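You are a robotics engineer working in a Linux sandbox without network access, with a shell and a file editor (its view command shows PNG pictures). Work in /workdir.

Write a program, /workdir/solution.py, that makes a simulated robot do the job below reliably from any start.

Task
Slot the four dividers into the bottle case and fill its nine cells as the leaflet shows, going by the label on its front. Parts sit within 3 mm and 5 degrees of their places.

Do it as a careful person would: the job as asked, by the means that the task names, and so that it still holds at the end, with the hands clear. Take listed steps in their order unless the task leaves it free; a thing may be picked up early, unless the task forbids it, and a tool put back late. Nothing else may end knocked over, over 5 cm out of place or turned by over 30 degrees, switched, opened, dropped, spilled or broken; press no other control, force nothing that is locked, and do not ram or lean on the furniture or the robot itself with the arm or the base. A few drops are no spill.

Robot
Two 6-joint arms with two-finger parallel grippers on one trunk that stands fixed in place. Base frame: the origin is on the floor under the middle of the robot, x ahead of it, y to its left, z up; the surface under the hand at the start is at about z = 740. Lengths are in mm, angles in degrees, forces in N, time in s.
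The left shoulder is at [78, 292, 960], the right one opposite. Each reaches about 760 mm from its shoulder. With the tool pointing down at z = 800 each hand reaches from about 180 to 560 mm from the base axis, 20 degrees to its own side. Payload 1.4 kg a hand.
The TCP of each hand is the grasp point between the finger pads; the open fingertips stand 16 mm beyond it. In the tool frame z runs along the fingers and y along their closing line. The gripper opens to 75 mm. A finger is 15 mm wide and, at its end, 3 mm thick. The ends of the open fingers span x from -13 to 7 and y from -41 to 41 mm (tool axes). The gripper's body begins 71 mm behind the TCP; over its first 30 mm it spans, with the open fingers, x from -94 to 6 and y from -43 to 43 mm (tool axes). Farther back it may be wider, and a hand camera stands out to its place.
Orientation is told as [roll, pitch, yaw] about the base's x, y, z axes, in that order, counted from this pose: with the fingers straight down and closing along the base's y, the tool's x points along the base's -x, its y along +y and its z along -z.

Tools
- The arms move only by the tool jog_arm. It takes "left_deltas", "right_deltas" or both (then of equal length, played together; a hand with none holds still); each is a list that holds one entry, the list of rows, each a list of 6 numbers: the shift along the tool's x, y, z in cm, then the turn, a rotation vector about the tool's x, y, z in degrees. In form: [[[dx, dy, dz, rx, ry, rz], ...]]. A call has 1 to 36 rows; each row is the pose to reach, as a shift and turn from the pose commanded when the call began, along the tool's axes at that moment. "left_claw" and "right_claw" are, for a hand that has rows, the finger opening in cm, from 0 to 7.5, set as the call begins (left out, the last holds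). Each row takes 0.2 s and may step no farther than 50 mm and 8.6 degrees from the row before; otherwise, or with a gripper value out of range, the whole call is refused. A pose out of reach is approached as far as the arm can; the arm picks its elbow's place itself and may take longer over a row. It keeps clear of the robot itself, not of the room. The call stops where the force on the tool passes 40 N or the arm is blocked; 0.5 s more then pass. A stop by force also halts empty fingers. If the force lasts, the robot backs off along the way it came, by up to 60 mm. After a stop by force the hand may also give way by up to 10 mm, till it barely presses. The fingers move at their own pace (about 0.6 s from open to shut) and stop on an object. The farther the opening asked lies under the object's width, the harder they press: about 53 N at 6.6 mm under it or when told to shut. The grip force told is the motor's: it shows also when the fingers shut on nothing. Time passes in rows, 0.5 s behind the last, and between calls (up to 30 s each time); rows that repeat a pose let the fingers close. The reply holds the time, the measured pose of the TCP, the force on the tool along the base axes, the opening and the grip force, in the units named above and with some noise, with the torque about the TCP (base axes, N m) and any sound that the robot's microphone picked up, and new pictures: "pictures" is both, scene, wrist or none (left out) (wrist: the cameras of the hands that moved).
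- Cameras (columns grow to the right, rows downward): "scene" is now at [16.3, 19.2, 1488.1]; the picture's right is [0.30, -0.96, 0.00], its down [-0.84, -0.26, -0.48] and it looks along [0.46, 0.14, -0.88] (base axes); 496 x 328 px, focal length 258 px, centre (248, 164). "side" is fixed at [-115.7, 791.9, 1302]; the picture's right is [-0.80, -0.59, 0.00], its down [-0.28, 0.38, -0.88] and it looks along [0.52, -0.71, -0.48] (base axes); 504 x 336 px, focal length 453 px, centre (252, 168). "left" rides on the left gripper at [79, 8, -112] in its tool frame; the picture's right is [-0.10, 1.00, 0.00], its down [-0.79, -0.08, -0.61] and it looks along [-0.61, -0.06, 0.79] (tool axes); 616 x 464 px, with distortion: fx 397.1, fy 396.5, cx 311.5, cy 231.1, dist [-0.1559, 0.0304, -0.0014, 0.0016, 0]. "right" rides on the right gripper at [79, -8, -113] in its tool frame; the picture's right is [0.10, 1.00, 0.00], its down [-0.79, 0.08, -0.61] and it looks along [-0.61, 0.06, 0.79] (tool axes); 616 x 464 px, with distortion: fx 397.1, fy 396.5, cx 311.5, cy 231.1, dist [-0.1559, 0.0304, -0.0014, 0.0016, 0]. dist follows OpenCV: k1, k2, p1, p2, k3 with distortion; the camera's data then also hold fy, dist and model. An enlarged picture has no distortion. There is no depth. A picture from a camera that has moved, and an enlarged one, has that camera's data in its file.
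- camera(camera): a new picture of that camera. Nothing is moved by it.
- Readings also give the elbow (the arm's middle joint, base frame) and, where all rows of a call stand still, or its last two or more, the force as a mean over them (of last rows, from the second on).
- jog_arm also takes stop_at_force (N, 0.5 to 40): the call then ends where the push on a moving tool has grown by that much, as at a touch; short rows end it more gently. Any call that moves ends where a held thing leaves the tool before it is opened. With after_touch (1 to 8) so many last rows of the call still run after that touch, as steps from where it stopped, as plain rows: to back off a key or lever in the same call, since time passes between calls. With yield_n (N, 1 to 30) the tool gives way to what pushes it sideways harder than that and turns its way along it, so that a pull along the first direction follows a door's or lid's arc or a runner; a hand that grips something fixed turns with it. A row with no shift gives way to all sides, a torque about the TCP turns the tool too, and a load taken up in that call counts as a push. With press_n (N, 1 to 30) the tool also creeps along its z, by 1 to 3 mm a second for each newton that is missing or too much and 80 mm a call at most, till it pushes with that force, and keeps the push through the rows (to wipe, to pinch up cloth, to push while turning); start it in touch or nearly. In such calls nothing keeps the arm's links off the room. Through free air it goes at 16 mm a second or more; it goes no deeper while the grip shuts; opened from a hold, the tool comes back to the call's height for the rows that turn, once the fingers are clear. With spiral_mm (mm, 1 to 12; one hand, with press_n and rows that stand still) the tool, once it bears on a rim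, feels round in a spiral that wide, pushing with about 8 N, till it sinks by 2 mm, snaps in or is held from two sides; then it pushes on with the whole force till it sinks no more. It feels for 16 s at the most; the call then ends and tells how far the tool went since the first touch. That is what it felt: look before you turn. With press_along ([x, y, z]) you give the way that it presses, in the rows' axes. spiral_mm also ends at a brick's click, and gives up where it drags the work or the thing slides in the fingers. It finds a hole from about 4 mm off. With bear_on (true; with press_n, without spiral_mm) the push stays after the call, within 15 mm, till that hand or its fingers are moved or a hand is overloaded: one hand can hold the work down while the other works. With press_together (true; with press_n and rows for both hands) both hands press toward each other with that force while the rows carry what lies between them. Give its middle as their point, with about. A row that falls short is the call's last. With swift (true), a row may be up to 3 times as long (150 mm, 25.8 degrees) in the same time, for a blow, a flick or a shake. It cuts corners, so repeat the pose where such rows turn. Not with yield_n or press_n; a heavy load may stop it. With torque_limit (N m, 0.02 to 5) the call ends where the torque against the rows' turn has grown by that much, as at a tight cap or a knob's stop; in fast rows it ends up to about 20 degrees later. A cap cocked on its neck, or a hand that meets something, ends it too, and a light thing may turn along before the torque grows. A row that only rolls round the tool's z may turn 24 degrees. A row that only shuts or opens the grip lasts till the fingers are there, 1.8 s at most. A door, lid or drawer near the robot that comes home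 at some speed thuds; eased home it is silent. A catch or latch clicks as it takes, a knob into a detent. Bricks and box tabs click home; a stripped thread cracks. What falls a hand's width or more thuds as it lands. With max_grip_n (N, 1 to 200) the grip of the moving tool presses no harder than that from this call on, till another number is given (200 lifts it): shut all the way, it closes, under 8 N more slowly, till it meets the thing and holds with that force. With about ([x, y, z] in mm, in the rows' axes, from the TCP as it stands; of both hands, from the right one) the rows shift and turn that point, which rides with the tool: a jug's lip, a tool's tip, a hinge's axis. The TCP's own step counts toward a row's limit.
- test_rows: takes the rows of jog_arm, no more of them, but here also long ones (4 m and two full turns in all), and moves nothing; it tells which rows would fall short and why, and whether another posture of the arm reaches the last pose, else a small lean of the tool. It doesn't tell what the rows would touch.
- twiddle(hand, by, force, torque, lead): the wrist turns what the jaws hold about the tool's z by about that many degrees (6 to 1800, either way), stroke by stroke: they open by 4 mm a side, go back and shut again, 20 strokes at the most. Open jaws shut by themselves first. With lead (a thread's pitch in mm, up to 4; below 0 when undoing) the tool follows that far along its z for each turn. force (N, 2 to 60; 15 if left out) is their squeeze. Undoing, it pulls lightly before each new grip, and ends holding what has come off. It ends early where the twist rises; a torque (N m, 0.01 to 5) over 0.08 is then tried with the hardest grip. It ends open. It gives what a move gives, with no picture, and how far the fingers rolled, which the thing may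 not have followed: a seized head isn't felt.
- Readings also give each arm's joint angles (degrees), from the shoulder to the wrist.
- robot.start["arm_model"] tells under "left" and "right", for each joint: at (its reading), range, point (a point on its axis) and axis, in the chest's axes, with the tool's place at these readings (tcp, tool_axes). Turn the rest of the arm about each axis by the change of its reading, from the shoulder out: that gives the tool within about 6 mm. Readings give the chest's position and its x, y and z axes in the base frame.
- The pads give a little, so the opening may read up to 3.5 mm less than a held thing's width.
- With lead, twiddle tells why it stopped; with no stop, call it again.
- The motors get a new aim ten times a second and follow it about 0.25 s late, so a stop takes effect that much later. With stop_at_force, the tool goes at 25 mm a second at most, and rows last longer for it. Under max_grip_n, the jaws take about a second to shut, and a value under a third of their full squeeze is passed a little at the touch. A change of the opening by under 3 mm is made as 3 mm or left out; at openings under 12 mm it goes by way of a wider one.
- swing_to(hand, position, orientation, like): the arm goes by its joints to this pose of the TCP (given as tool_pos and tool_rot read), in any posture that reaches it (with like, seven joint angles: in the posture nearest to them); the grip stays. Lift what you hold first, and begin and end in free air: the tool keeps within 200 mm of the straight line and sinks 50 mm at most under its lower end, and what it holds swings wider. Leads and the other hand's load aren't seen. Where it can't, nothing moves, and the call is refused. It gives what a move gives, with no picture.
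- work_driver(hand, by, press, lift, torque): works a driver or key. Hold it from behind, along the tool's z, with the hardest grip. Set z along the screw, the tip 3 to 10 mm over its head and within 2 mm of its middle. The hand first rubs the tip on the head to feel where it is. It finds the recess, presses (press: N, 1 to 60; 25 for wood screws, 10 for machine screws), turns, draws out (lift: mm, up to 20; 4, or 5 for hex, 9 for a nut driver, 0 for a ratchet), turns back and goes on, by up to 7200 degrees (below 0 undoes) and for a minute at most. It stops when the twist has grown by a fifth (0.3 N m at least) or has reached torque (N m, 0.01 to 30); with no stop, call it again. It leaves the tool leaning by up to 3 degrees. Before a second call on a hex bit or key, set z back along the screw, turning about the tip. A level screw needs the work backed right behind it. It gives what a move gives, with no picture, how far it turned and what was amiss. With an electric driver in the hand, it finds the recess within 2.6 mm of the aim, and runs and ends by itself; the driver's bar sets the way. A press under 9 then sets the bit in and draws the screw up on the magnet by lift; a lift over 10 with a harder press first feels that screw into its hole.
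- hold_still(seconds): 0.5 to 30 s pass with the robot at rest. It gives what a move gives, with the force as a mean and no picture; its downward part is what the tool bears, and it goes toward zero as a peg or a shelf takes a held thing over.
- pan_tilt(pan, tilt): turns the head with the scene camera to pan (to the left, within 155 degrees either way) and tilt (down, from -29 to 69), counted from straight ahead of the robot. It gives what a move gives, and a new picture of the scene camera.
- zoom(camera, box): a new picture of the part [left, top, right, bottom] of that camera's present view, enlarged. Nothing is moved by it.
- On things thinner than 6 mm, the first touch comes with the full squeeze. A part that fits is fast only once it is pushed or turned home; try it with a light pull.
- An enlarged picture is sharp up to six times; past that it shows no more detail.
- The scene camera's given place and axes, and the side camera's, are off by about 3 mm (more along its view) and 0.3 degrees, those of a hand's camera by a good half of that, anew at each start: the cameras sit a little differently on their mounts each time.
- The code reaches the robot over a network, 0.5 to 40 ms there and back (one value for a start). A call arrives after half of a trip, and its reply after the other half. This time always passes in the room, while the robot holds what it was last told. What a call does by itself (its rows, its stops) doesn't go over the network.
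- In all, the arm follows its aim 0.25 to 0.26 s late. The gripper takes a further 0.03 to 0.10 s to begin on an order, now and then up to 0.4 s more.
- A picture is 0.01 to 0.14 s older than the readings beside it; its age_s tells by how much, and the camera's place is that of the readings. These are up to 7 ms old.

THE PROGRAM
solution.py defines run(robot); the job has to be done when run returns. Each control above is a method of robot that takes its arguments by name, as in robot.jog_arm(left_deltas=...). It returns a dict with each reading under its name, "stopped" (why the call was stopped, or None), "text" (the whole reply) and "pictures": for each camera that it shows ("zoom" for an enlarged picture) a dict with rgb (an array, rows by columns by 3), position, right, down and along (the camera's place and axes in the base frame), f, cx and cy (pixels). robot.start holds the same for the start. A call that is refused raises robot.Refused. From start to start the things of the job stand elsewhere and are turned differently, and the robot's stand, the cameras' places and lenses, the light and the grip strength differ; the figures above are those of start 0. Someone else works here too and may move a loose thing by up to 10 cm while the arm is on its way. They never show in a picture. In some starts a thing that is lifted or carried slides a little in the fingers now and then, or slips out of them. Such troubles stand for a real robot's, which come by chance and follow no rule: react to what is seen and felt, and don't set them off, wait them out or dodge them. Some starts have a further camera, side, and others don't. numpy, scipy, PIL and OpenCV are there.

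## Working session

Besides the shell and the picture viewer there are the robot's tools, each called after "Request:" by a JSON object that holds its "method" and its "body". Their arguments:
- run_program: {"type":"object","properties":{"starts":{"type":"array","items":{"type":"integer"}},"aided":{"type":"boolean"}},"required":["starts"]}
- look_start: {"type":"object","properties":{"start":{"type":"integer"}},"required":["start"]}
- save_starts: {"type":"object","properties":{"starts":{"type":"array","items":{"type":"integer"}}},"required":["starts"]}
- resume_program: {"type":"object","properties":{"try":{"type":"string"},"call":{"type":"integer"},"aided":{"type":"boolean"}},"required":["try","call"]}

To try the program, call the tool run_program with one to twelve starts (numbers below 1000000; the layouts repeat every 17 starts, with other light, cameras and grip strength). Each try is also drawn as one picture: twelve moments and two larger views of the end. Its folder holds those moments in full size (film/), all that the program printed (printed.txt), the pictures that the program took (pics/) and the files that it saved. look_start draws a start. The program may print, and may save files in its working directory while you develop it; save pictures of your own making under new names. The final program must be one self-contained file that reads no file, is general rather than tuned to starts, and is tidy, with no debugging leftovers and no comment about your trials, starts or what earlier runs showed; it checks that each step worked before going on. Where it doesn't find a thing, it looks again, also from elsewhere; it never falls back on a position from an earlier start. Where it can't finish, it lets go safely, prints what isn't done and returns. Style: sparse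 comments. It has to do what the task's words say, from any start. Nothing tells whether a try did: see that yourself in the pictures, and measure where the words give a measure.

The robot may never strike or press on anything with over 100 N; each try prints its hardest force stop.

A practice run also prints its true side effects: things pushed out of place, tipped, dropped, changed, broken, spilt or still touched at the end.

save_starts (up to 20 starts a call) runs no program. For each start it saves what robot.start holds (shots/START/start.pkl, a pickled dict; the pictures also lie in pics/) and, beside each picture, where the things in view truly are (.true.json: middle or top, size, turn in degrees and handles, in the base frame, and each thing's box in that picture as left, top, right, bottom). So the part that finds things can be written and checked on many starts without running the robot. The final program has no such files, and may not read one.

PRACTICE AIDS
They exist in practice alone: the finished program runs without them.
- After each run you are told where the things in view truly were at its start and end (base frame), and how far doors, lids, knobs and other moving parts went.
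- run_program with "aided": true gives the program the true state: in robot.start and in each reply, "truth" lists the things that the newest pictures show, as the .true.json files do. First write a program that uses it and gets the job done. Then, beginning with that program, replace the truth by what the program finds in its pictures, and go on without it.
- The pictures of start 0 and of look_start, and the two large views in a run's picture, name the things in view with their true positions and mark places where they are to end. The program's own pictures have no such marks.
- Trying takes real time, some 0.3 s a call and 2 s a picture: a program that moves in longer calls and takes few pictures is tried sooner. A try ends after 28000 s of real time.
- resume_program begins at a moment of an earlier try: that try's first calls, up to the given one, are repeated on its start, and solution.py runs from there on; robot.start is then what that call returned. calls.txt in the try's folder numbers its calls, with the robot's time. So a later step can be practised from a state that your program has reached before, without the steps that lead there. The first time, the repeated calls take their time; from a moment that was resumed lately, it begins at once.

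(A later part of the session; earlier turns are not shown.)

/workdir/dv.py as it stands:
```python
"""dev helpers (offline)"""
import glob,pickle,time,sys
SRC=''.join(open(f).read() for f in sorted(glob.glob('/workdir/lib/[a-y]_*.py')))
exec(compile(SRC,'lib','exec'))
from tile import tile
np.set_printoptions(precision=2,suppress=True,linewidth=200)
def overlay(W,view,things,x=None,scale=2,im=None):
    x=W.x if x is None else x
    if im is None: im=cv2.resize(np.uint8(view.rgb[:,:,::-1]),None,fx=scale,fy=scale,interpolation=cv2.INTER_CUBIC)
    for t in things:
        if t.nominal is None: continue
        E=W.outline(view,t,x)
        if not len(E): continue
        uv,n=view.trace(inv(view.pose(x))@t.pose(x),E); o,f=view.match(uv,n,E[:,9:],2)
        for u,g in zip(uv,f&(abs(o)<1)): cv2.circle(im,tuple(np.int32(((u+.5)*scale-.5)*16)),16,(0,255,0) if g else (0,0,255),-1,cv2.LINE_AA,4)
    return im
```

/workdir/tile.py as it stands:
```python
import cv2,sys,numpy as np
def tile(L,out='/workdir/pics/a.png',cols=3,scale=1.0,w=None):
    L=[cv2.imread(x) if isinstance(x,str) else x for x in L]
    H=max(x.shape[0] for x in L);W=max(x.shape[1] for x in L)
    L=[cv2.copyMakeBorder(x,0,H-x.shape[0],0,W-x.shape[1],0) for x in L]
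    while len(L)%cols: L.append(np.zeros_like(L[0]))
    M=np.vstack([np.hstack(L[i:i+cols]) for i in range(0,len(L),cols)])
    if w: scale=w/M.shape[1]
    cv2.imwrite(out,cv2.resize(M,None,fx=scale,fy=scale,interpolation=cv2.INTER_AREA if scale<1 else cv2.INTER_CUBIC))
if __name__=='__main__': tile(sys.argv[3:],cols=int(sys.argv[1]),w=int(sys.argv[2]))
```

```bash
cd /workdir && cat rp.py t7.py; ls runs; cat runs/012_start9/log.txt | cut -c1-200 | head -150
```

```text
"""replay helpers: python3 rp.py RUN v1 v2 ... -> pics/a.png"""
from dv import *
import types
class Log:
    def __init__(s,run):
        s.L=pickle.load(open(glob.glob(f'/workdir/runs/{run}*/log.pkl')[0],'rb')); s.snaps=s.L['snaps']
        s.job=Job(types.SimpleNamespace(start=s.L['start'])); s.W=s.job.world
    def restore(s,S):
        W=s.W; W.x=S['x'].copy(); W.P=S['P'].copy(); get=lambda i:None if i is None else (W.things if i[0]=='t' else W.arms)[i[1]]
        for t,(n,p,c,h) in zip(W.things,S['things']): t.nominal,t.parent,t.colour,t.home=n,get(p),c,h
        for a,(q,sl,w,l) in zip(W.arms,S['arms']): a.q,a.slack,a.width,a.load=q,sl,w,get(l)
    def picture(s,i): return list(s.L['calls'][s.snaps[i]['call']-1][2]['pictures'].values())[0]
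    def truth(s,i): return s.L['calls'][s.snaps[i]['call']-1][2].get('truth')
    def view(s,i):
        S=s.snaps[i]; s.restore(S); h=s.job.watch.head
        if S['who']=='head': h.nominal=S['head']; pose=h.pose
        else: pose=[a for a in s.W.arms if a.name==S['who']][0].camera
        v=View(s.picture(i),pose); v.who=S['who']; return v
    def draw(s,i,scale=1.5,arms=False):
        v=s.view(i); S=s.snaps[i]; W=s.W
        for k,caller,a,n,x,nom,sp in S['fits']:
            if caller=='observe' and n>=24 and a>.5*n: W.x=x; W.things[k].nominal=nom
        if v.who=='head': scale*=616/496
        im=overlay(W,v,[t for t in W.things if t.known and not (isinstance(t.parent,Rack))],scale=scale)
        if arms:
            P=grid(np.arange(0,v.size[0],3),np.arange(0,v.size[1],3)); C=v.pose(W.x)
            pts=apply(C,np.c_[(P-v.centre)/v.focal,np.ones(len(P))]*(900 if v.who=='head' else 300))
            h=hidden(np.vstack([grown(a.solids(),2) for a in W.arms]),pts,origin(C))
            for u in P[h]: cv2.circle(im,tuple(np.int32((u+.5)*scale)),0,(255,255,0),-1)
        cv2.putText(im,'v%d'%i,(5,22),0,.7,(0,255,255),2); return im
if __name__=='__main__':
    a=[x for x in sys.argv[2:] if x[0]!='-']; G=Log(sys.argv[1]); sc=1.5 if len(a)<=4 else 1
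    tile([G.draw(int(i),sc,'-a' in sys.argv) for i in a],cols=2 if len(a)<=4 else 3)
from dv import *
import types
D=pickle.load(open('survey.pkl','rb'))
def build(i,seed):
    S=pickle.load(open(f'shots/{i}/start.pkl','rb')); W=World(); robot=types.SimpleNamespace(start=S)
    A=[Arm(robot,W,h) for h in('left','right')]; rg=np.random.default_rng(seed)
    for a in A:
        p0=origin(a.pose()); W.x[a.offsets]=rg.normal(size=6)*[.4,.4,.4,3.5,1.5,1.5]*(seed>0); W.x[a.base][:3]=p0-origin(a.pose())
        a.q=a.solve(shift(240,480*a.side,990)@aim(40*a.side,15))
    T=D[i]['truth']; g=lambda n:[t for t in T if t['name']==n][0]
    at=lambda t,yaw:shift(*t['centre'][:2],740)@turn(Z,yaw)
    c=W.add(Case); c.put(at(g('bottle case'),g('bottle case')['yaw']),0)
    r=W.add(Rack); y=wrap(g('divider')['yaw']+90,180)-90; r.put(at(g('divider holder'),y),0)
    dv=[]
    for s,col in zip(r.slots,['brown']*2+['white']*2): dv.append(W.add(Divider,col)); dv[-1].put(r.pose()@s,0,r)
    L=W.add(Leaflet); hd=W.allot([3,3,5,.35,.35,.35]); p=D[i]['views'][1]; P0=W.P.copy(); x0=W.x.copy()
    W.find(W.view(p,lambda x,C=camera_pose(p):C@motion(x[...,hd])),L); LP=L.pose(); W.x[:]=x0; L.put(LP,0)
    B=[]
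    for t in T:
        col={'sham':'green','body':'orange','hand':'purple'}.get(t['name'][:4])
        if col:
            B.append(W.add(Bottle,col)); B[-1].put(at(t,0) if t['centre'][2]>790 else shift(*t['centre'])@turn(Z,12)@turn(Y,90)@shift(0,0,-68),0)
    c.home=c.pose(); r.home=r.pose(); P=Planner(W,c,r,L); P.mark_table()
    return W,A,P,c,r,dv,B
def tilt(G): return round(np.degrees(np.arccos(np.clip(-G[2,2],-1,1))))
if __name__=='__main__':
  for arg in sys.argv[1:]:
    i,seed=map(int,arg.split(':')); W,A,P,c,r,dv,B=build(i,seed); t0=time.time(); o='%s j4 %+.0f %+.0f:'%(arg,W.x[A[0].offsets][3],W.x[A[1].offsets][3])
    todo=list(PLACES)
    def drag(th,eff,gain):
        global o
        d=P.drag(th,eff,gain)
        if d: o+=' DRAG-%s%s(%.0f>%.0f)'%(th,origin(d[2]-th.pose())[:2].round(),eff(th.pose()),eff(d[2])); th.put(d[2],0)
        return d
    drag(c,lambda T:P.case_effort(todo,T),10)
    for n in range(40):
        if not todo: break
        pl=[p for p in todo if p.colour==todo[0].colour]; th=[t for t in dv+B if t.colour==pl[0].colour and t.parent is not c]
        if pl[0].kind is Divider and P.choose(th,pl).cost>20: drag(r,lambda T:P.rack_effort(todo,T),5)
        k=P.choose(th,pl)
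        if k.cost==np.inf:
            bl=P.blockers(th,[b for b in B if b.parent is None and b not in th]); o+=' BLOCKED%s'%[str(b) for b in bl]
            break
        if k.place is None:
            cs,ps=P.stopover(k.arm,k.thing,pl,k.grip[None]); k.thing.put(ps[0],0); o+=' %s%s%d>'%(k.thing.colour[0],k.arm.name[0].upper(),tilt(k.grip))
        else:
            k.thing.put(c.pose()@k.place.pose,0,c); todo=[p for p in todo if p is not k.place]; o+=' %s%s%d(%.0f)'%(k.thing.colour[0],k.arm.name[0].upper(),tilt(k.grip),k.cost)
    print(o,'%.0fs'%(time.time()-t0),'DONE' if not todo else 'FAIL',flush=True)
002_start2
003_start0
004_start0
005_start12
006_start0
007_start0
008_start17
008_start18
008_start19
009_start20
009_start21
009_start22
009_start23
009_start24
009_start25
009_start26
009_start27
009_start28
009_start29
009_start30
009_start31
010_start32
010_start33
011_start0
012_start1
012_start4
012_start9
   0    0.0 TAKE_STOCK 
   6    8.2   v0 head leaflet#2 74/79 [-0.78 -1.22 -0.01 -0.06 -0.03 -0.78] 
   6    8.2   v0 head case#0 229/247 [10.24 -7.41 -3.8  -0.12 -0.16  9.41] 
   6    8.2   v0 head rack#1 287/304 [ 0.65 -0.97 -1.69  0.08 -0.22  0.58] 
   6    8.2   v0 head green bottle#7 69/86 [-1.89 -1.9  -0.45  0.04 -0.04 -0.03] 
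   6    8.2   v0 head green bottle#8 64/86 [-8.67  1.96 -1.33  0.14 -0.02 -0.17] 
   6    8.2   v0 head green bottle#9 59/86 [-12.06   6.8   -0.44   0.04  -0.03  -0.14] 
   6    8.2   v0 head orange bottle#10 77/86 [ 2.2  -0.23  0.06 -0.02 -0.02  0.02] 
   6    8.2   v0 head orange bottle#11 74/86 [12.18 -8.02  0.44 -0.07 -0.01  0.12] 
   6    8.2   v0 head orange bottle#12 62/79 [-12.03  -1.99  -0.13   0.02  -0.01   0.02] 
   6    8.2   v0 head purple bottle#13 79/86 [ 7.71 -8.55 -0.1  -0.01 -0.03  0.11] 
   6    8.2   v0 head purple bottle#14 72/86 [-11.29   2.02  -0.23   0.    -0.    -0.01] 
   6    8.2   v0 head purple bottle#15 71/86 [-1.91 -1.33 -0.14  0.   -0.02 -0.  ] 
   7    8.2   v1 head rack#1 281/304 [ 1.93 -0.92  1.32 -0.06 -0.01  0.46] 
   8    8.2   v2 head case#0 242/247 [ 0.4   0.2  -0.63  0.05 -0.01  0.02] 
   8    8.2   -> [('case', [516.0, 160.0, 740.0]), ('rack', [553.0, 376.0, 740.0]), ('green bottle', [358.0, -10.0, 740.0]), ('green bottle', [630.0, -270.0, 740.0]), ('green bottle', [309.0, -140.0, 
   8    8.2 PREPARE 
  10   22.6   v3 right case#0 196/213 [-4.13 -1.36  0.17  0.98  0.55  0.67] 
  12   25.9   v4 right case#0 175/211 [ 0.29  1.94  1.74  0.05 -0.05 -0.13] 
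  14   30.1   v5 right case#0 167/214 [-1.31  0.08  1.03  0.26  0.36 -0.05] 
  16   33.2   v6 right case#0 154/188 [ 1.35 -1.19 -2.23 -0.14  0.12 -0.14] 
  18   35.9   v7 right case#0 167/194 [-0.32  0.53 -0.19 -0.    0.    0.05] 
  21   44.8   v8 left case#0 231/233 [-15.     0.84 -15.89   1.65   3.16  -1.89] 
  23   48.4   v9 left case#0 192/220 [-0.62 -4.93  3.06 -0.36  0.15  0.15] 
  25   52.6   v10 left case#0 178/222 [ 1.31 -0.39 -0.1   0.01  0.01  0.01] 
  25   52.6   v10 left purple bottle#14 11/27 [ 0.06  0.01  0.02 -0.   -0.01  0.  ] 
  27   55.5   v11 left case#0 189/226 [ 0.81 -0.25  0.62 -0.02 -0.04 -0.01] 
  30   60.7   v12 left case#0 194/221 [-0.51 -0.38 -0.8  -0.09  0.15  0.01] 
  31   64.8   SLIDE case left by [-40.41  14.71   0.  ]
  35   71.4     v14 left case#0 218/219 [-1.76 -0.16  0.35 -0.03  0.01  0.  ] 
  37   74.2     v15 left case#0 170/192 [-1.38  0.02  0.14  0.03 -0.04 -0.02] 
  38   76.0     line left miss [-0.63  0.64 -0.07] F [0.6, 0.5, 2.6] w 30.3 
  39   78.2     line left miss [-0.67 -0.71 -0.44] F [0.4, -1.2, 2.8] w 30.3 
  41   82.6     line left miss [ 4.27 -2.17  1.13] F [8.3, -3.5, -0.2] w 8.5 
  42   84.3     line left miss [ 5.94 -2.08  1.4 ] F [8.8, -2.8, -0.3] w 8.5 
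  46   88.9     v16 left case#0 167/192 [ 1.28 -0.69  1.75  0.05 -0.28 -0.35] 
  46   88.9     -> [-2.4   1.01 -0.01]
  46   88.9   -> (array([-4.,  0., -2., -8.]), [('left', array([ 0.  ,  0.11, -0.03, -3.94, -0.32,  1.8 ]), array([-15.54,   7.86,   4.81,  -0.06,   0.09,   0.  ])), ('right', array([ 0.18,  0.95,  0.
  46   88.9 TAKE left brown divider#3 tilt 5 at [482. 398. 746.]
  52   98.2   v18 left rack#1 248/259 [ 2.2  -0.79  0.76  0.09 -0.04  0.11] 
  52   98.2   v18 left brown divider#3 47/47 [ 0.22 -0.1  -0.04 -0.04  0.    0.04] 
  54  101.0   v19 left rack#1 238/250 [ 0.69 -0.52  0.51 -0.07 -0.01 -0.05] 
  54  101.0   v19 left brown divider#3 85/85 [-0.25 -0.1   0.08 -0.08 -0.   -0.03] 
  55  102.8   line left miss [-1.29 -1.11 -0.93] F [-3.0, -1.4, 3.5] w 26.5 
  56  104.9   line left miss [ 1.36 -1.93  1.1 ] F [0.4, 0.4, 3.5] w 26.5 
  57  106.5   line left miss [ 1.08 -0.32  0.88] F [1.2, -0.7, 2.9] w 26.5 
  59  110.3   line left miss [-1.53  0.77 -4.9 ] F [-0.9, -1.1, -4.7] w 2.1 
  59  110.3   -> width 2.1
  59  110.3 INSERT left brown divider seat [-24.1   0.    4. ] tilt 5
  64  121.0   v21 left case#0 143/145 [ 3.08  1.25  0.42 -0.01  0.01  0.08] 
  64  121.0   v21 left brown divider#3 23/34 [-0.21 -1.18 -0.67 -0.04  0.15 -0.08] 
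  66  125.4   line left miss [0.38 0.14 0.29] F [-0.3, 0.3, 1.6] w 2.1 offset [-0.15 -0.65 96.33]
  67  125.4   v22 left case#0 133/135 [-1.25  0.38  0.43  0.02  0.03 -0.02] 
  67  125.4   v22 left brown divider#3 31/34 [-0.7  -0.21 -0.13 -0.03  0.03  0.02] 
  68  125.4   v23 head case#0 152/159 [ 0.82 -0.96 -0.05  0.01 -0.02  0.04] 
  68  125.4   v23 head brown divider#3 39/42 [ 0.32 -0.17  2.7   0.05  0.01  0.04] 
  69  127.3   line left miss [ 0.16  0.31 -0.69] F [1.9, 0.4, 2.8] w 2.1 offset [ 0.18 -0.07 90.33]
  70  128.8   line left miss [0.34 0.09 1.05] F [-0.1, 0.3, 3.0] w 2.1 offset [-0.04 -0.36 86.06]
  71  130.9   line left miss [ 0.56 -0.77  1.19] F [-0.4, 0.2, 3.0] w 2.1 offset [-0.91 -0.69 67.21]
  72  132.8   line left miss [-0.26 -0.01  0.32] F [0.3, 0.3, 1.2] w 2.1 offset [ 0.23  0.24 35.3 ]
  73  134.8   line left miss [-0.77 -0.12  0.79] F [0.1, -0.2, 3.6] w 2.1 offset [ 0.14  1.13 10.75]
  74  136.7   line left miss [-0.26  0.02  2.97] F [-0.8, -0.3, 5.0] w 2.1 offset [0.1  0.81 0.95]
  77  140.5 v24 left case#0 88/94 [-0.77  1.26  0.94 -0.02 -0.08 -0.06] 
  77  140.5 v24 left brown divider#3 76/84 [-0.    0.05  0.01 -0.15  0.   -0.03] 
  77  140.5 TAKE left brown divider#4 tilt 20 at [528. 383. 746.]
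  83  152.6   v26 left rack#1 168/177 [0.46 0.94 0.64 0.06 0.06 0.02] 
  83  152.6   v26 left brown divider#4 46/46 [-0.06 -0.12  0.01 -0.08  0.    0.  ] 
  85  155.4   v27 left rack#1 189/201 [-0.04 -0.5   0.01 -0.02 -0.01 -0.09] 
  85  155.4   v27 left brown divider#4 84/84 [ 0.04 -0.06 -0.   -0.04 -0.01  0.01] 
  86  157.2   line left miss [ 1.83 -0.62  1.38] F [0.9, -2.2, 2.6] w 26.1 
  87  159.3   line left miss [-0.23  0.5   0.05] F [-0.6, -0.8, 3.5] w 26.1 
  89  163.2   line left miss [-2.9   0.27 -6.92] F [0.2, -1.6, -3.6] w 2.0 
  89  163.2   -> width 2.0
  89  163.2 INSERT left brown divider seat [24.1 -0.   4. ] tilt 20
  94  173.9   v29 left case#0 90/99 [ 0.75  0.26  0.19 -0.04  0.01 -0.04] 
  94  173.9   v29 left brown divider#4 28/35 [-0.4  -1.03 -0.72 -0.11  0.1  -0.09] 
  96  178.4   line left miss [ 0.13 -0.33  2.03] F [10.1, -1.7, 2.1] w 2.0 offset [-0.18 -0.55 98.02]
  97  178.4   v30 left case#0 89/94 [-0.56 -0.32  0.67 -0.06  0.02 -0.01] 
  97  178.4   v30 left brown divider#4 24/36 [-0.03 -0.2  -0.07 -0.03 -0.09  0.03] 
  98  178.4   v31 head case#0 165/166 [ 0.05  0.16 -0.06  0.01  0.01  0.05] 
  98  178.4   v31 head brown divider#4 47/49 [-0.11 -0.09  1.15  0.04  0.34  0.02] 
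  99  180.3   line left miss [1.23 0.18 0.04] F [0.0, 1.2, 2.3] w 2.0 offset [ 0.23 -1.63 91.04]
 100  182.1   line left miss [ 0.49 -0.31  4.56] F [7.1, -0.8, 1.2] w 2.0 offset [-0.31 -0.72 89.56]
 101  184.2   line left miss [-0.02 -1.11 -0.97] F [0.5, 0.6, 2.4] w 2.0 offset [-1.28  0.03 65.04]
 102  186.1   line left miss [-1.4   0.99 -1.83] F [0.0, -0.7, 2.3] w 2.0 offset [ 0.92  1.72 33.17]
 103  187.8   line left miss [-1.5   1.52 -2.9 ] F [-1.2, 0.5, 2.6] w 2.0 offset [1.53 2.   7.09]
 104  189.6   line left miss [-1.5   1.57  2.79] F [-0.9, 0.3, 6.4] w 2.0 offset [1.75 2.03 0.77]
 107  193.4 v32 left case#0 90/107 [-2.13  1.53  0.39 -0.1   0.01  0.41] 
 107  193.4 v32 left brown divider#4 79/82 [-0.02  1.58  0.03  0.89  0.01 -0.03] 
 107  193.4 TAKE left white divider#5 tilt 25 at [576. 368. 746.]
 113  205.5   v34 left rack#1 102/104 [-1.18  3.23  1.33  0.16  0.1   0.1 ] 
 113  205.5   v34 left white divider#5 42/43 [-0.11 -0.14  0.02 -0.08  0.    0.02] 
 115  208.2   v35 left rack#1 158/163 [-0.38  0.9   0.72  0.02  0.05 -0.  ] 
 115  208.2   v35 left white divider#5 81/84 [-0.04  0.69  0.01  0.49  0.   -0.03] 
 116  210.2   line left miss [-2.88 -0.05  6.54] F [-3.3, -0.4, -0.7] w 26.0 
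 117  212.6   line left miss [-1.7  -0.93 -1.73] F [-2.1, -0.6, 2.4] w 26.0 
 118  214.1   line left miss [-2.39 -0.2  -4.62] F [-3.9, -0.4, 2.3] w 26.0 
 120  217.7   TROUBLE the hand did not get round the white divider
 120  217.7 TAKE_STOCK 
 123  223.1   -> [('case', [477.0, 178.0, 740.0]), ('rack', [556.0, 375.0, 740.0]), ('green bottle', [357.0, -10.0, 740.0]), ('green bottle', [630.0, -270.0, 740.0]), ('green bottle', [309.0, -140.0, 
 123  223.1 TAKE left white divider#5 tilt 25 at [580. 368. 746.]
 127  228.3   v38 left rack#1 98/100 [-0.04 -2.93 -0.03 -0.05  0.01  0.1 ] 
 127  228.3   v38 left white divider#5 40/41 [-0.01 -0.48 -0.02 -0.37  0.01  0.05] 
 129  231.1   v39 left rack#1 163/169 [-0.75  2.3   1.23  0.15  0.07 -0.08] 
 129  231.1   v39 left white divider#5 82/84 [ 0.01 -0.13  0.04 -0.05 -0.   -0.04] 
 130  232.9   line left miss [ 0.63 -2.58  1.66] F [-0.4, -0.8, 2.6] w 26.0 
 131  235.0   line left miss [ 0.51 -0.07  2.05] F [-0.2, -0.7, 3.8] w 26.0 
 132  236.5   line left miss [-0.75  0.68 -1.28] F [1.0, 0.1, 3.2] w 26.0 
 134  240.6   line left miss [  3.18   0.62 -18.71] F [8.7, -0.1, 0.2] w 2.0 
 134  240.6   -> width 2.0
 134  240.6 INSERT left white divider seat [ 0.  24.1  4. ] tilt 25
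 138  247.2   v41 left case#0 89/89 [-0.71  1.01 -0.15 -0.    0.02  0.15] 
 138  247.2   v41 left white divider#5 34/37 [-0.33 -0.99 -0.91 -0.19  0.33  0.12] 
 140  251.8   line left miss [-0.86 -0.61 -1.42] F [1.1, -1.0, 2.4] w 2.0 offset [ 1.11  0.45 94.57]
 141  251.8   v42 left case#0 84/84 [-0.28 -0.59  0.11 -0.02 -0.02 -0.02] 
 141  251.8   v42 left white divider#5 37/37 [-0.03 -0.11 -0.06  0.    0.02  0.03] 
 142  251.8   v43 head case#0 169/170 [ 0.67  0.35 -0.05  0.01  0.   -0.03] 
 142  251.8   v43 head white divider#5 31/35 [ 0.29 -0.04  0.8   0.1  -0.18  0.03] 
 143  253.4   line left miss [0.49 0.77 0.99] F [-0.2, -1.1, 3.0] w 2.0 offset [-0.56 -0.95 91.99]
 144  255.2   line left miss [0.47 0.76 1.56] F [-0.1, 0.5, 3.5] w 2.0 offset [-0.79 -0.68 86.58]
 145  257.3   line left miss [-0.68 -0.33  0.02] F [-0.7, 0.8, 2.4] w 2.0 offset [ 1.01  0.27 65.99]
 146  259.2   line left miss [-0.84 -0.78  0.55] F [-0.8, -0.4, 3.2] w 2.0 offset [ 1.17  0.73 35.53]
 147  261.1   line left miss [-0.75 -0.24  0.12] F [0.4, -0.7, 3.5] w 2.0 offset [ 0.93  0.3  10.11]
 148  263.1   line left miss [-0.65  0.56  2.39] F [0.1, -0.7, 6.5] w 2.0 offset [ 0.97 -0.69  0.37]
 151  266.9 v44 left case#0 83/104 [-0.92  0.51  0.18  0.01 -0.03  0.04] 
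 151  266.9 v44 left white divider#5 61/72 [ 0.   -0.03  0.02  0.38  0.    0.03] 
 151  266.9 SLIDE rack left by [-43.   0.   0.]
 157  275.3   v46 left rack#1 65/68 [ 0.72 -1.46 -0.45 -0.07 -0.03 -0.04] 
 159  278.5   v47 left rack#1 43/43 [-0.27 -1.05 -0.28 -0.05 -0.02  0.07] 
 160  280.3   line left miss [-0.49  0.04 -2.24] F [-0.1, -0.8, 2.9] w 36.0 
 161  282.2   line left miss [-0.12  2.23  1.25] F [0.6, 0.1, 2.8] w 36.0 
 162  283.7   line left miss [0.14 0.91 1.19] F [-4.6, 0.3, 2.4] w 36.0 
 164  288.6   line left miss [ 8.47 -2.66 -0.18] F [10.0, -1.1, -2.6] w 15.7 
 165  290.5   line left miss [ 6.49 -2.31 -0.24] F [7.7, -0.7, -3.2] w 15.8 
 169  295.0   v48 left rack#1 40/40 [-0.    0.52 -0.09 -0.01 -0.   -0.  ] 
 169  295.0   -> [1.16 0.41 0.  ]
 169  295.0 TAKE left white divider#6 tilt 30 at [582. 352. 746.]
 175  305.3   v50 left rack#1 45/50 [-1.63  1.87  0.19 -0.    0.02  0.04] 
 175  305.3   v50 left white divider#6 38/39 [ 0.03  0.09  0.03  0.06  0.   -0.01] 
 177  308.0   v51 left rack#1 108/111 [ 0.34 -1.09 -0.11 -0.08 -0.   -0.03] 
 177  308.0   v51 left white divider#6 83/85 [0.23 0.05 0.02 0.05 0.01 0.  ] 
 178  309.8   line left miss [ 0.72 -2.05  0.09] F [0.9, -0.3, 2.8] w 25.8 
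 179  311.9   line left miss [-0.1   0.43  0.4 ] F [1.2, -0.7, 3.1] w 25.8 
 181  315.8   line left miss [  2.29  -0.57 -17.15] F [-2.7, 0.0, -1.3] w 2.0 
 181  315.8   -> width 2.0
 181  315.8 INSERT left white divider seat [ -0.  -24.1   4. ] tilt 30
 185  322.3   v53 left case#0 82/87 [-1.1  -0.11 -0.01 -0.01  0.01  0.04] 
 185  322.3   v53 left white divider#6 34/36 [ 0.   -0.75 -0.85 -0.18  0.45  0.16] 
 187  326.8   line left miss [-0.22 -0.19  0.07] F [-1.1, -0.8, 2.8] w 2.0 offset [ 0.32  0.17 96.07]
 188  326.8   v54 left case#0 72/75 [-0.36 -0.62  0.13 -0.04 -0.01 -0.02] 
```

```bash
cd /workdir && sed -n 150,400p runs/012_start9/log.txt | cut -c1-170; ls runs/012_start9; cat runs/012_start9/said.txt | cut -c1-200
```

```text
 188  326.8   v54 left case#0 72/75 [-0.36 -0.62  0.13 -0.04 -0.01 -0.02] 
 188  326.8   v54 left white divider#6 33/36 [ 0.33 -0.13  0.05 -0.01 -0.06  0.02] 
 189  326.8   v55 head case#0 155/156 [ 0.79  0.44  0.02  0.01 -0.01 -0.01] 
 189  326.8   v55 head white divider#6 31/34 [ 1.15 -0.12  1.04  0.1  -0.31  0.  ] 
 190  328.7   line left miss [ 0.47  0.99 -0.74] F [0.2, 1.0, 3.2] w 2.0 offset [-0.15 -1.21 90.24]
 191  330.2   line left miss [1.07 0.31 2.39] F [0.7, 0.4, 2.9] w 2.0 offset [-1.17 -0.23 87.39]
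 192  332.3   line left miss [-0.52  0.69  0.61] F [-0.2, 1.0, 3.4] w 2.0 offset [ 0.2  -0.56 66.63]
 193  334.2   line left miss [-0.22 -0.18 -1.2 ] F [0.4, 0.5, 3.3] w 2.0 offset [-0.    0.37 33.81]
 194  336.0   line left miss [-1.06  0.25 -0.59] F [-0.9, 0.8, 3.5] w 2.0 offset [ 0.71 -0.12  9.42]
 195  337.7   line left miss [-1.92  0.52  1.89] F [-2.2, 2.2, 5.3] w 2.0 offset [ 1.71 -0.42 -0.1 ]
 198  341.5 v56 left case#0 87/110 [-2.53 -0.2   0.26 -0.04 -0.08 -0.04] 
 198  341.5 v56 left white divider#6 64/72 [ 0.   -0.    0.02  0.1   0.   -0.03] 
 198  341.5 TAKE left green bottle#7 tilt 15 at [357. -10. 740.]
 204  350.4   v58 left green bottle#7 48/82 [-0.52 -0.45  0.37 -0.07 -0.03  0.  ] 
 205  352.8   line left miss [-0.15 -0.49  0.18] F [0.2, 0.0, 2.7] w 44.0 
 206  354.9   line left miss [-0.89 -1.13 -0.31] F [0.1, -0.5, 2.9] w 44.0 
 208  358.8   line left miss [-1.68  1.94 -7.92] F [1.7, -1.7, -4.9] w 24.0 
 208  358.8   -> width 24.0
 208  358.8 INSERT left green bottle seat [-48.2 -48.2   4. ] tilt 15
 214  366.8   v60 left case#0 67/67 [-0.38  0.41 -0.81  0.04  0.13 -0.09] 
 214  366.8   v60 left green bottle#7 46/63 [ 0.84  0.69  1.8  -0.33 -0.48 -0.01] 
 216  371.3   line left miss [1.3  0.94 0.91] F [9.5, -3.8, 2.3] w 24.0 offset [ 1.3   0.48 96.91]
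 217  371.3   v61 left case#0 56/57 [-0.15  0.11  0.21  0.   -0.02  0.19] 
 217  371.3   v61 left green bottle#7 48/63 [-0.03  0.14  0.25 -0.08 -0.1   0.  ] 
 218  371.3   v62 head case#0 160/160 [ 0.1   0.35 -0.04  0.01 -0.   -0.11] 
 218  371.3   v62 head green bottle#7 43/59 [ 0.55 -0.66 -0.62  0.06  0.03  0.03] 
 219  373.2   line left miss [ 0.25  1.07 -1.07] F [10.8, -3.5, 2.0] w 24.0 offset [ 0.13  1.22 86.42]
 220  374.7   line left miss [ 0.21  0.7  -0.81] F [8.8, -4.3, 1.5] w 24.0 offset [ 0.56  0.85 80.69]
 221  376.2   line left miss [ 0.13 -0.21  2.42] F [3.4, -1.0, -2.2] w 24.0 offset [ 0.81 -0.99 83.93]
 222  377.7   line left miss [-0.09 -0.16  2.05] F [-3.8, 2.4, -2.2] w 24.0 offset [ 0.19 -0.44 83.55]
 223  379.7   line left miss [-0.47 -0.1  -0.22] F [-0.4, -0.8, 1.5] w 24.0 offset [-0.18 -0.18 65.78]
 224  381.6   line left miss [-1.25  0.15 -2.06] F [-2.2, 0.7, -0.4] w 24.0 offset [-1.53  0.95 32.94]
 225  383.3   line left miss [ 0.13 -0.52  0.78] F [-0.3, -0.7, 1.7] w 24.0 offset [-0.31 -0.32 10.78]
 226  385.2   line left miss [-1.41  0.14  3.58] F [0.5, -1.1, 4.3] w 24.0 offset [-1.86  1.16  1.58]
 229  389.1 v63 left case#0 81/93 [ 0.2  -0.57  0.33 -0.03 -0.05 -0.26] 
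 229  389.1 v63 left green bottle#7 28/50 [-0.05  1.5   0.58 -0.09 -0.89 -0.01] 
 229  389.1 TAKE left green bottle#9 tilt 20 at [ 309. -140.  740.]
 234  395.4   v65 left green bottle#9 52/78 [-1.36 -0.48  0.77 -0.1  -0.04 -0.  ] 
 235  397.6   line left miss [ 1.08 -0.01  2.86] F [1.0, 0.9, 2.7] w 44.0 
 236  399.8   line left miss [ 1.08 -0.7   2.3 ] F [-4.9, 9.0, -0.4] w 44.0 
 237  401.3   line left miss [-0.07 -1.98  2.98] F [5.3, -5.7, 0.3] w 44.0 
 239  405.1   line left miss [-2.14  3.89 -8.52] F [-6.1, 11.0, -4.5] w 24.0 
 239  405.1   -> width 24.0
 239  405.1 INSERT left green bottle seat [0. 0. 4.] tilt 21
 244  412.8   v67 left case#0 58/58 [-1.04  0.41 -0.33  0.02  0.05  0.08] 
 244  412.8   v67 left green bottle#9 45/59 [ 0.05  1.7   3.09 -0.03 -0.1  -0.  ] 
 247  419.3   line left miss [-0.06  2.03 -2.71] F [10.9, -2.7, 1.3] w 24.0 offset [ 1.72  2.12 93.31]
 248  419.3   v68 left case#0 50/53 [ 0.21  0.27  0.32 -0.01 -0.05  0.03] 
 248  419.3   v68 left green bottle#9 49/59 [ 0.39 -0.61  0.28 -0.42 -0.23  0.  ] 
 249  419.3   v69 head case#0 175/176 [ 0.29 -0.28 -0.05  0.01 -0.01 -0.08] 
 249  419.3   v69 head green bottle#9 41/65 [ 0.35 -1.   -0.1  -0.26 -0.15  0.01] 
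 250  421.0   line left miss [-0.21  0.73 -1.32] F [0.2, -1.1, 2.2] w 24.0 offset [ 0.86  0.69 86.18]
 251  422.7   line left miss [0.37 0.24 1.36] F [8.3, -2.1, 0.4] w 24.0 offset [ 0.66 -0.87 82.85]
 252  424.2   line left miss [0.75 0.21 0.95] F [-7.2, 2.8, -3.4] w 24.0 offset [ 0.79 -0.75 82.45]
 253  425.7   line left miss [ 0.37 -0.4   1.33] F [6.6, -2.9, -0.6] w 24.0 offset [-0.   -1.02 82.83]
 254  427.3   line left miss [ 0.23 -1.12 -0.87] F [-3.6, -0.7, -0.8] w 24.0 offset [-1.31 -0.53 80.64]
 255  429.2   line left miss [-0.98 -0.59  0.24] F [9.5, -3.8, -0.1] w 24.0 offset [-1.37  0.93 66.25]
 256  431.1   line left miss [-1.56 -0.01  1.36] F [0.4, 0.4, 1.2] w 24.0 offset [-0.83  1.67 36.37]
 257  433.0   line left miss [-0.35 -0.4   1.93] F [0.0, -1.0, 1.7] w 24.0 offset [-0.56  0.42 11.93]
 258  434.9   line left miss [-0.59 -0.39  3.97] F [-0.7, -0.6, 3.7] w 24.0 offset [-0.75  0.84  1.98]
 261  438.8 v70 left case#0 68/71 [-0.03 -0.16  0.09 -0.01 -0.01  0.11] 
 261  438.8 v70 left green bottle#9 35/59 [-0.23  1.87  1.15  0.13 -0.16  0.01] 
 261  438.8 TAKE right green bottle#8 tilt 35 at [ 630. -270.  740.]
 266  448.6   v72 right green bottle#8 46/56 [-1.68 -1.84  1.75 -0.29 -0.29  0.02] 
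 267  451.1   line right miss [-0.52 -1.15 -0.69] F [-0.9, -0.3, 2.1] w 44.0 
 268  453.4   line right miss [1.29 0.7  3.57] F [-11.6, -1.0, -0.5] w 44.0 
 269  454.9   line right miss [1.66 0.99 1.71] F [-11.1, -1.2, -0.5] w 44.0 
 271  458.8   line right miss [ -7.85  -0.32 -17.78] F [-1.8, 0.0, -5.6] w 23.9 
 271  458.8   -> width 23.9
 271  458.8 SET_DOWN [305. -40. 740.]
 275  465.4   v74 right green bottle#8 24/48 [ 0.71 -1.43  0.55 -0.3  -1.1   0.06] 
 275  465.4   v74 right green bottle#8 26/50 [10.49 -0.73  0.23 -0.12 -5.07  0.03] 
 276  465.4   v75 head green bottle#8 29/36 [-9.91 -1.77 -0.61 -0.68  3.83  0.04] 
 278  470.4   line right miss [-2.76  1.17 -1.96] F [-0.6, 1.7, 1.5] w 23.9 
 279  472.1   line right miss [2.12 1.86 3.08] F [-1.7, 0.1, 4.1] w 23.9 
 281  476.4 TAKE right green bottle#8 tilt 25 at [308. -37. 740.]
 286  482.2   v77 right green bottle#8 46/63 [-2.78 -0.45  0.53  0.05 -0.04  0.  ] 
 288  484.3   v78 right green bottle#8 46/67 [-0.07  0.05  0.62  0.07 -0.07 -0.  ] 
 289  486.1   line right miss [1.12 2.08 1.16] F [-0.8, 0.4, 2.9] w 43.9 
 290  488.2   line right miss [-2.45 -1.25 -1.01] F [-1.5, -0.2, 2.4] w 43.9 
 291  489.7   line right miss [1.39 1.62 0.1 ] F [-4.4, -1.9, 0.5] w 43.9 
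 293  493.6   line right miss [-3.54 -4.43 -4.9 ] F [-0.1, 0.6, -6.7] w 24.0 
 293  493.6   -> width 24.0
 293  493.6 SET_DOWN [305. 140. 740.]
 297  499.1   v80 right green bottle#8 26/56 [ 1.57 -0.41  0.95  0.17 -0.64  0.03] 
 297  499.1   v80 right green bottle#8 25/61 [13.26  8.86  2.26  4.62 -6.35  0.04] 
 297  499.1   v80 right green bottle#8 24/68 [14.62 11.44 11.25  7.57 -8.88  0.09] 
 298  499.1   v81 head green bottle#8 31/39 [ 0.79  0.08  0.51 -0.16 -0.13  0.03] 
 300  504.2   line right miss [ 0.97 -1.03  0.87] F [0.5, -0.3, 2.0] w 24.0 
 301  505.9   line right miss [0.5  0.02 4.46] F [1.2, -0.2, 4.7] w 24.0 
 303  509.8 TAKE right green bottle#8 tilt 55 at [306. 140. 740.]
 308  516.7   v83 right green bottle#8 37/39 [-0.86 -4.88  1.69  0.17 -0.09 -0.  ] 
 310  518.9   v84 right green bottle#8 41/51 [-0.69  0.28 -0.22 -0.02 -0.02  0.02] 
 311  520.6   line right miss [1.19 0.66 1.5 ] F [-3.5, -5.6, 1.6] w 44.0 
 312  522.8   line right miss [ 0.82 -0.34  0.94] F [-2.8, -5.4, 1.5] w 44.0 
 314  526.6   line right miss [ -3.31  -5.02 -13.12] F [-0.1, 0.2, -7.3] w 24.1 
 314  526.6   -> width 24.1
 314  526.6 SET_DOWN [305. 275. 740.]
 318  532.0   v86 right green bottle#8 21/38 [ 3.93  4.95  0.82  1.74 -1.23  0.01] 
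 321  536.9   line right miss [-0.4  -1.82 -0.18] F [-0.2, 0.7, 0.8] w 24.1 
 322  538.6   line right miss [1.01 1.14 5.22] F [-0.2, -1.5, 2.7] w 24.1 
 324  543.3 TAKE right green bottle#8 tilt 60 at [307. 277. 740.]
 330  550.6   v89 right green bottle#8 26/38 [-2.44 -4.89  2.21  0.2  -0.1   0.01] 
 332  553.0   v90 right green bottle#8 37/49 [-0.06  0.09 -0.31 -0.04 -0.02  0.01] 
 333  554.8   line right miss [2.98 1.46 5.56] F [-2.6, -9.0, 2.0] w 44.1 
 334  556.9   line right miss [3.4  0.89 4.63] F [-2.9, -9.7, 1.4] w 44.1 
 335  558.4   line right miss [1.85 0.98 2.21] F [-4.0, -8.9, 1.5] w 44.1 
 337  562.2   line right miss [ -3.45  -5.98 -23.07] F [-0.3, -1.4, -6.5] w 24.1 
 337  562.2   -> width 24.1
 337  562.2 SET_DOWN [305. 365. 740.]
 341  567.5   v92 right green bottle#8 17/24 [ 1.73  5.33  1.02  1.45 -0.39 -0.01] 
 344  572.4   line right miss [-1.81 -1.28 -1.94] F [-1.0, -0.8, 1.5] w 24.1 
 345  574.1   line right miss [-0.8   1.69  5.05] F [-3.1, -5.1, 2.5] w 24.1 
 347  578.8 TAKE right green bottle#8 tilt 80 at [304. 368. 740.]
 355  589.5   v96 right green bottle#8 21/31 [-0.98 -2.54  0.8   0.05 -0.03  0.03] 
 356  591.3   line right miss [-0.01  1.26  7.31] F [-3.6, -10.3, 2.7] w 44.1 
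 357  593.6   line right miss [0.05 1.25 3.02] F [-4.8, -10.5, 3.4] w 44.1 
 358  595.2   line right miss [-0.64  0.42 -0.79] F [0.6, 0.8, 2.5] w 44.1 
 360  599.0   line right miss [ -1.69  -3.32 -23.14] F [0.0, 0.5, -5.9] w 24.1 
 360  599.0   -> width 24.1
 360  599.0 SET_DOWN [350. 410. 740.]
 367  609.2   line right miss [ 1.24 -2.35 -3.85] F [-7.1, -15.9, 1.9] w 24.1 
 368  610.9   line right miss [1.69 0.71 2.67] F [-6.4, -16.5, 2.1] w 24.1 
 370  615.5 TAKE left green bottle#8 tilt 20 at [352. 411. 740.]
 373  621.1   REFUSED jog_arm row 3 steps farther than a row can; nothing moved
 373  621.1 TAKE_STOCK 
 373  621.1   REFUSED jog_arm row 3 steps farther than a row can; nothing moved
 373  621.1 TAKE_STOCK 
 373  621.1   REFUSED jog_arm row 3 steps farther than a row can; nothing moved
 373  621.1 TAKE_STOCK 
 373  621.1   REFUSED jog_arm row 3 steps farther than a row can; nothing moved
 373  621.1 TAKE_STOCK 
 373  621.1   REFUSED jog_arm row 3 steps farther than a row can; nothing moved
 373  621.1 REFUSED jog_arm row 3 steps farther than a row can; nothing moved
 373  621.1 Traceback (most recent call last):
  File "solution.py", line 1685, in run
    try: job.work()
         ~~~~~~~~^^
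  File "solution.py", line 1596, in work
    self.handler.park(arm)
    ~~~~~~~~~~~~~~~~~^^^^^
  File "solution.py", line 1278, in park
    self.cross(arm, pause_at(arm))
    ~~~~~~~~~~^^^^^^^^^^^^^^^^^^^^
  File "solution.py", line 1274, in cross
    self.go(arm, overhead(arm, goal, covered, arm.outline()), covered)
    ~~~~~~~^^^^^^^^^^^^^^^^^^^^^^^^^^^^^^^^^^^^^^^^^^^^^^^^^^^^^^^^^^^
  File "solution.py", line 1267, in go
    self.check(arm.follow([corner], speed))
               ~~~~~~~~~~^^^^^^^^^^^^^^^^^
  File "solution.py", line 806, in follow
    stopped = self.jog(part, **options)
  File "solution.py", line 775, in jog
    reply = self.robot.jog_arm(**options)
  File "solution.py", line 1618, in f
    try: r = getattr(s.r, name)(**k)
             ~~~~~~~~~~~~~~~~~~^^^^^
    return self._answer()
           ~~~~~~~~~~~~^^
Refused: row 3 steps farther than a row can; nothing moved

 373  621.1 END filled 6 calls 373 pics 100 real 695 cpu 44
calls.txt
film
film.png
log.pkl
log.txt
pics
printed.txt
said.txt
solution.py
Trouble: the hand did not get round the white divider
Trouble: row 3 steps farther than a row can; nothing moved
Trouble: row 3 steps farther than a row can; nothing moved
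Trouble: row 3 steps farther than a row can; nothing moved
Trouble: row 3 steps farther than a row can; nothing moved
Trouble: row 3 steps farther than a row can; nothing moved
```

```bash
cd /workdir && grep -n "REFUSED\|TROUBLE\|END\|SLIDE\|STOPPED\|TAKE \|INSERT\|SET_DOWN" runs/012_start1/log.txt runs/012_start4/log.txt | cut -c1-170
```

```text
runs/012_start1/log.txt:23:  18   34.3   REFUSED jog_arm row 4 steps farther than a row can; nothing moved
runs/012_start1/log.txt:25:  18   34.3   REFUSED jog_arm row 4 steps farther than a row can; nothing moved
runs/012_start1/log.txt:27:  18   34.3   REFUSED jog_arm row 4 steps farther than a row can; nothing moved
runs/012_start1/log.txt:29:  18   34.3   REFUSED jog_arm row 4 steps farther than a row can; nothing moved
runs/012_start1/log.txt:31:  18   34.3   REFUSED jog_arm row 4 steps farther than a row can; nothing moved
runs/012_start1/log.txt:33:  18   34.3   REFUSED jog_arm row 4 steps farther than a row can; nothing moved
runs/012_start1/log.txt:34:  18   34.3 REFUSED jog_arm row 4 steps farther than a row can; nothing moved
runs/012_start1/log.txt:65:  18   34.3 END filled 0 calls 18 pics 8 real 47 cpu 11
runs/012_start4/log.txt:30:  31   66.7   REFUSED jog_arm row 4 steps farther than a row can; nothing moved
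runs/012_start4/log.txt:32:  31   66.7   REFUSED jog_arm row 4 steps farther than a row can; nothing moved
runs/012_start4/log.txt:34:  31   66.7   REFUSED jog_arm row 4 steps farther than a row can; nothing moved
runs/012_start4/log.txt:36:  31   66.7   REFUSED jog_arm row 4 steps farther than a row can; nothing moved
runs/012_start4/log.txt:38:  31   66.7   REFUSED jog_arm row 4 steps farther than a row can; nothing moved
runs/012_start4/log.txt:40:  31   66.7   REFUSED jog_arm row 4 steps farther than a row can; nothing moved
runs/012_start4/log.txt:41:  31   66.7 REFUSED jog_arm row 4 steps farther than a row can; nothing moved
runs/012_start4/log.txt:72:  31   66.7 END filled 0 calls 31 pics 13 real 76 cpu 14
```

```bash
cd /workdir && export OMP_NUM_THREADS=1 && cat t8.py dv.py && cat > t9.py <<'EOF'
from rp import *
import matplotlib; 
EOF
python3 -c "import matplotlib; print(matplotlib.__version__)"; python3 - <<'EOF'
import pickle
L=pickle.load(open('/workdir/runs/012_start9/log.pkl','rb'))
for n,k,r,t in L['calls'][58:60]:
    print(n,{a:(b if 'deltas' not in a else len(b[0])) for a,b in k.items()},{a:b for a,b in r.items() if a not in('pictures','truth')},t)
EOF
```

```text
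from dv import *
def series(run,h):
    L=pickle.load(open(f'runs/{run}/log.pkl','rb')); side=1 if h=='left' else -1
    rd=lambda r:reading_pose(r[h+'_tool_pos'],r[h+'_tool_rot'])
    R=rd(L['start']); C=R; out=[]
    for n,(name,k,r,dt) in enumerate(L['calls'],1):
        if name=='swing_to' and k['hand']==h: C=R; R=rd(r)
        if name=='jog_arm' and h+'_deltas' in k:
            rows=C@motion(np.array(k[h+'_deltas'][0])*[10,10,10,1,1,1]); q0=joints(side,R); c0=joints(side,C); R=rd(r); C=rows[-1]
            out.append(dict(n=n,q0=q0,c0=c0,c=joints(side,rows),q=joints(side,R),w=r[h+'_gripper_width'],t=r['time_s'],dt=dt))
            if r['stopped']: C=R
    return out
if __name__=='__main__':
  for e in series(sys.argv[1],sys.argv[2])[int(sys.argv[3]):int(sys.argv[4])]:
    print(e['n'],len(e['c']),'q',e['q'].round().astype(int),'dq',e['q']-e['q0'],'lag',e['c'][-1]-e['q'],'w%.0f'%e['w'])
"""dev helpers (offline)"""
import glob,pickle,time,sys
SRC=''.join(open(f).read() for f in sorted(glob.glob('/workdir/lib/[a-y]_*.py')))
exec(compile(SRC,'lib','exec'))
from tile import tile
np.set_printoptions(precision=2,suppress=True,linewidth=200)
def overlay(W,view,things,x=None,scale=2,im=None):
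    x=W.x if x is None else x
    if im is None: im=cv2.resize(np.uint8(view.rgb[:,:,::-1]),None,fx=scale,fy=scale,interpolation=cv2.INTER_CUBIC)
    for t in things:
        if t.nominal is None: continue
        E=W.outline(view,t,x)
        if not len(E): continue
        uv,n=view.trace(inv(view.pose(x))@t.pose(x),E); o,f=view.match(uv,n,E[:,9:],2)
        for u,g in zip(uv,f&(abs(o)<1)): cv2.circle(im,tuple(np.int32(((u+.5)*scale-.5)*16)),16,(0,255,0) if g else (0,0,255),-1,cv2.LINE_AA,4)
    return im
jog_arm {'left_deltas': 7} {'stopped': None, 'time_s': 110.3, 'left_tool_pos': [474.7, 379.9, 846.3], 'left_tool_rot': [3.9, -2.8, 71.2], 'left_wrist_force': [-0.9, -1.1, -4.7], 'left_torque': [0.01, -0.06, 0.05], 'left_gripper_width': 2.1, 'left_grasp_force': 53.1, 'left_joint angles': [-14.1, 45.1, 0.0, 71.9, 64.7, 94.5, 57.2], 'left_elbow': [261.1, 351.0, 1146.0], 'right_tool_pos': [238.8, -483.7, 989.7], 'right_tool_rot': [0.5, -15.0, -39.9], 'right_wrist_force': [0.8, -2.6, 0.3], 'right_torque': [0.01, -0.08, 0.03], 'right_gripper_width': 75.0, 'right_grasp_force': 0.1, 'right_joint angles': [-46.1, -7.6, 0.0, 108.8, 64.0, 87.9, -6.0], 'right_elbow': [50.1, -288.9, 1222.0], "left joints allow a turn about the tool's z of": [180.0, -60.0], 'chest position': [-0.0, -0.1, 959.9], 'chest axes': [[1.0, 0.0, 0.0], [0.0, 1.0, 0.0], [0.0, 0.0, 1.0]], 'head pan, tilt': [5.0, 58.1]} 3.0170326232910156
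jog_arm {'left_deltas': 10} {'stopped': None, 'time_s': 112.9, 'left_tool_pos': [474.1, 381.0, 976.0], 'left_tool_rot': [-6.4, -8.7, 72.2], 'left_wrist_force': [-1.1, -0.9, -3.7], 'left_torque': [0.06, -0.04, 0.08], 'left_gripper_width': 2.1, 'left_grasp_force': 53.2, 'left_joint angles': [-14.5, 30.0, 0.0, 66.9, 73.0, 93.9, 56.9], 'left_elbow': [206.8, 338.0, 1189.0], 'right_tool_pos': [238.8, -483.7, 989.7], 'right_tool_rot': [0.5, -15.0, -39.9], 'right_wrist_force': [2.1, -2.1, -0.2], 'right_torque': [-0.02, -0.01, 0.01], 'right_gripper_width': 75.0, 'right_grasp_force': 0.0, 'right_joint angles': [-46.1, -7.7, 0.0, 108.8, 64.0, 87.9, -6.0], 'right_elbow': [49.1, -288.9, 1222.0], "left joints allow a turn about the tool's z of": [180.0, -60.0], 'chest position': [-0.0, -0.1, 959.9], 'chest axes': [[1.0, 0.0, 0.0], [0.0, 1.0, 0.0], [0.0, 0.0, 1.0]], 'head pan, tilt': [5.0, 58.1]} 3.4740829467773438Traceback (most recent call last):
  File "<string>", line 1, in <module>
    import matplotlib; print(matplotlib.__version__)
    ^^^^^^^^^^^^^^^^^
ModuleNotFoundError: No module named 'matplotlib'
```

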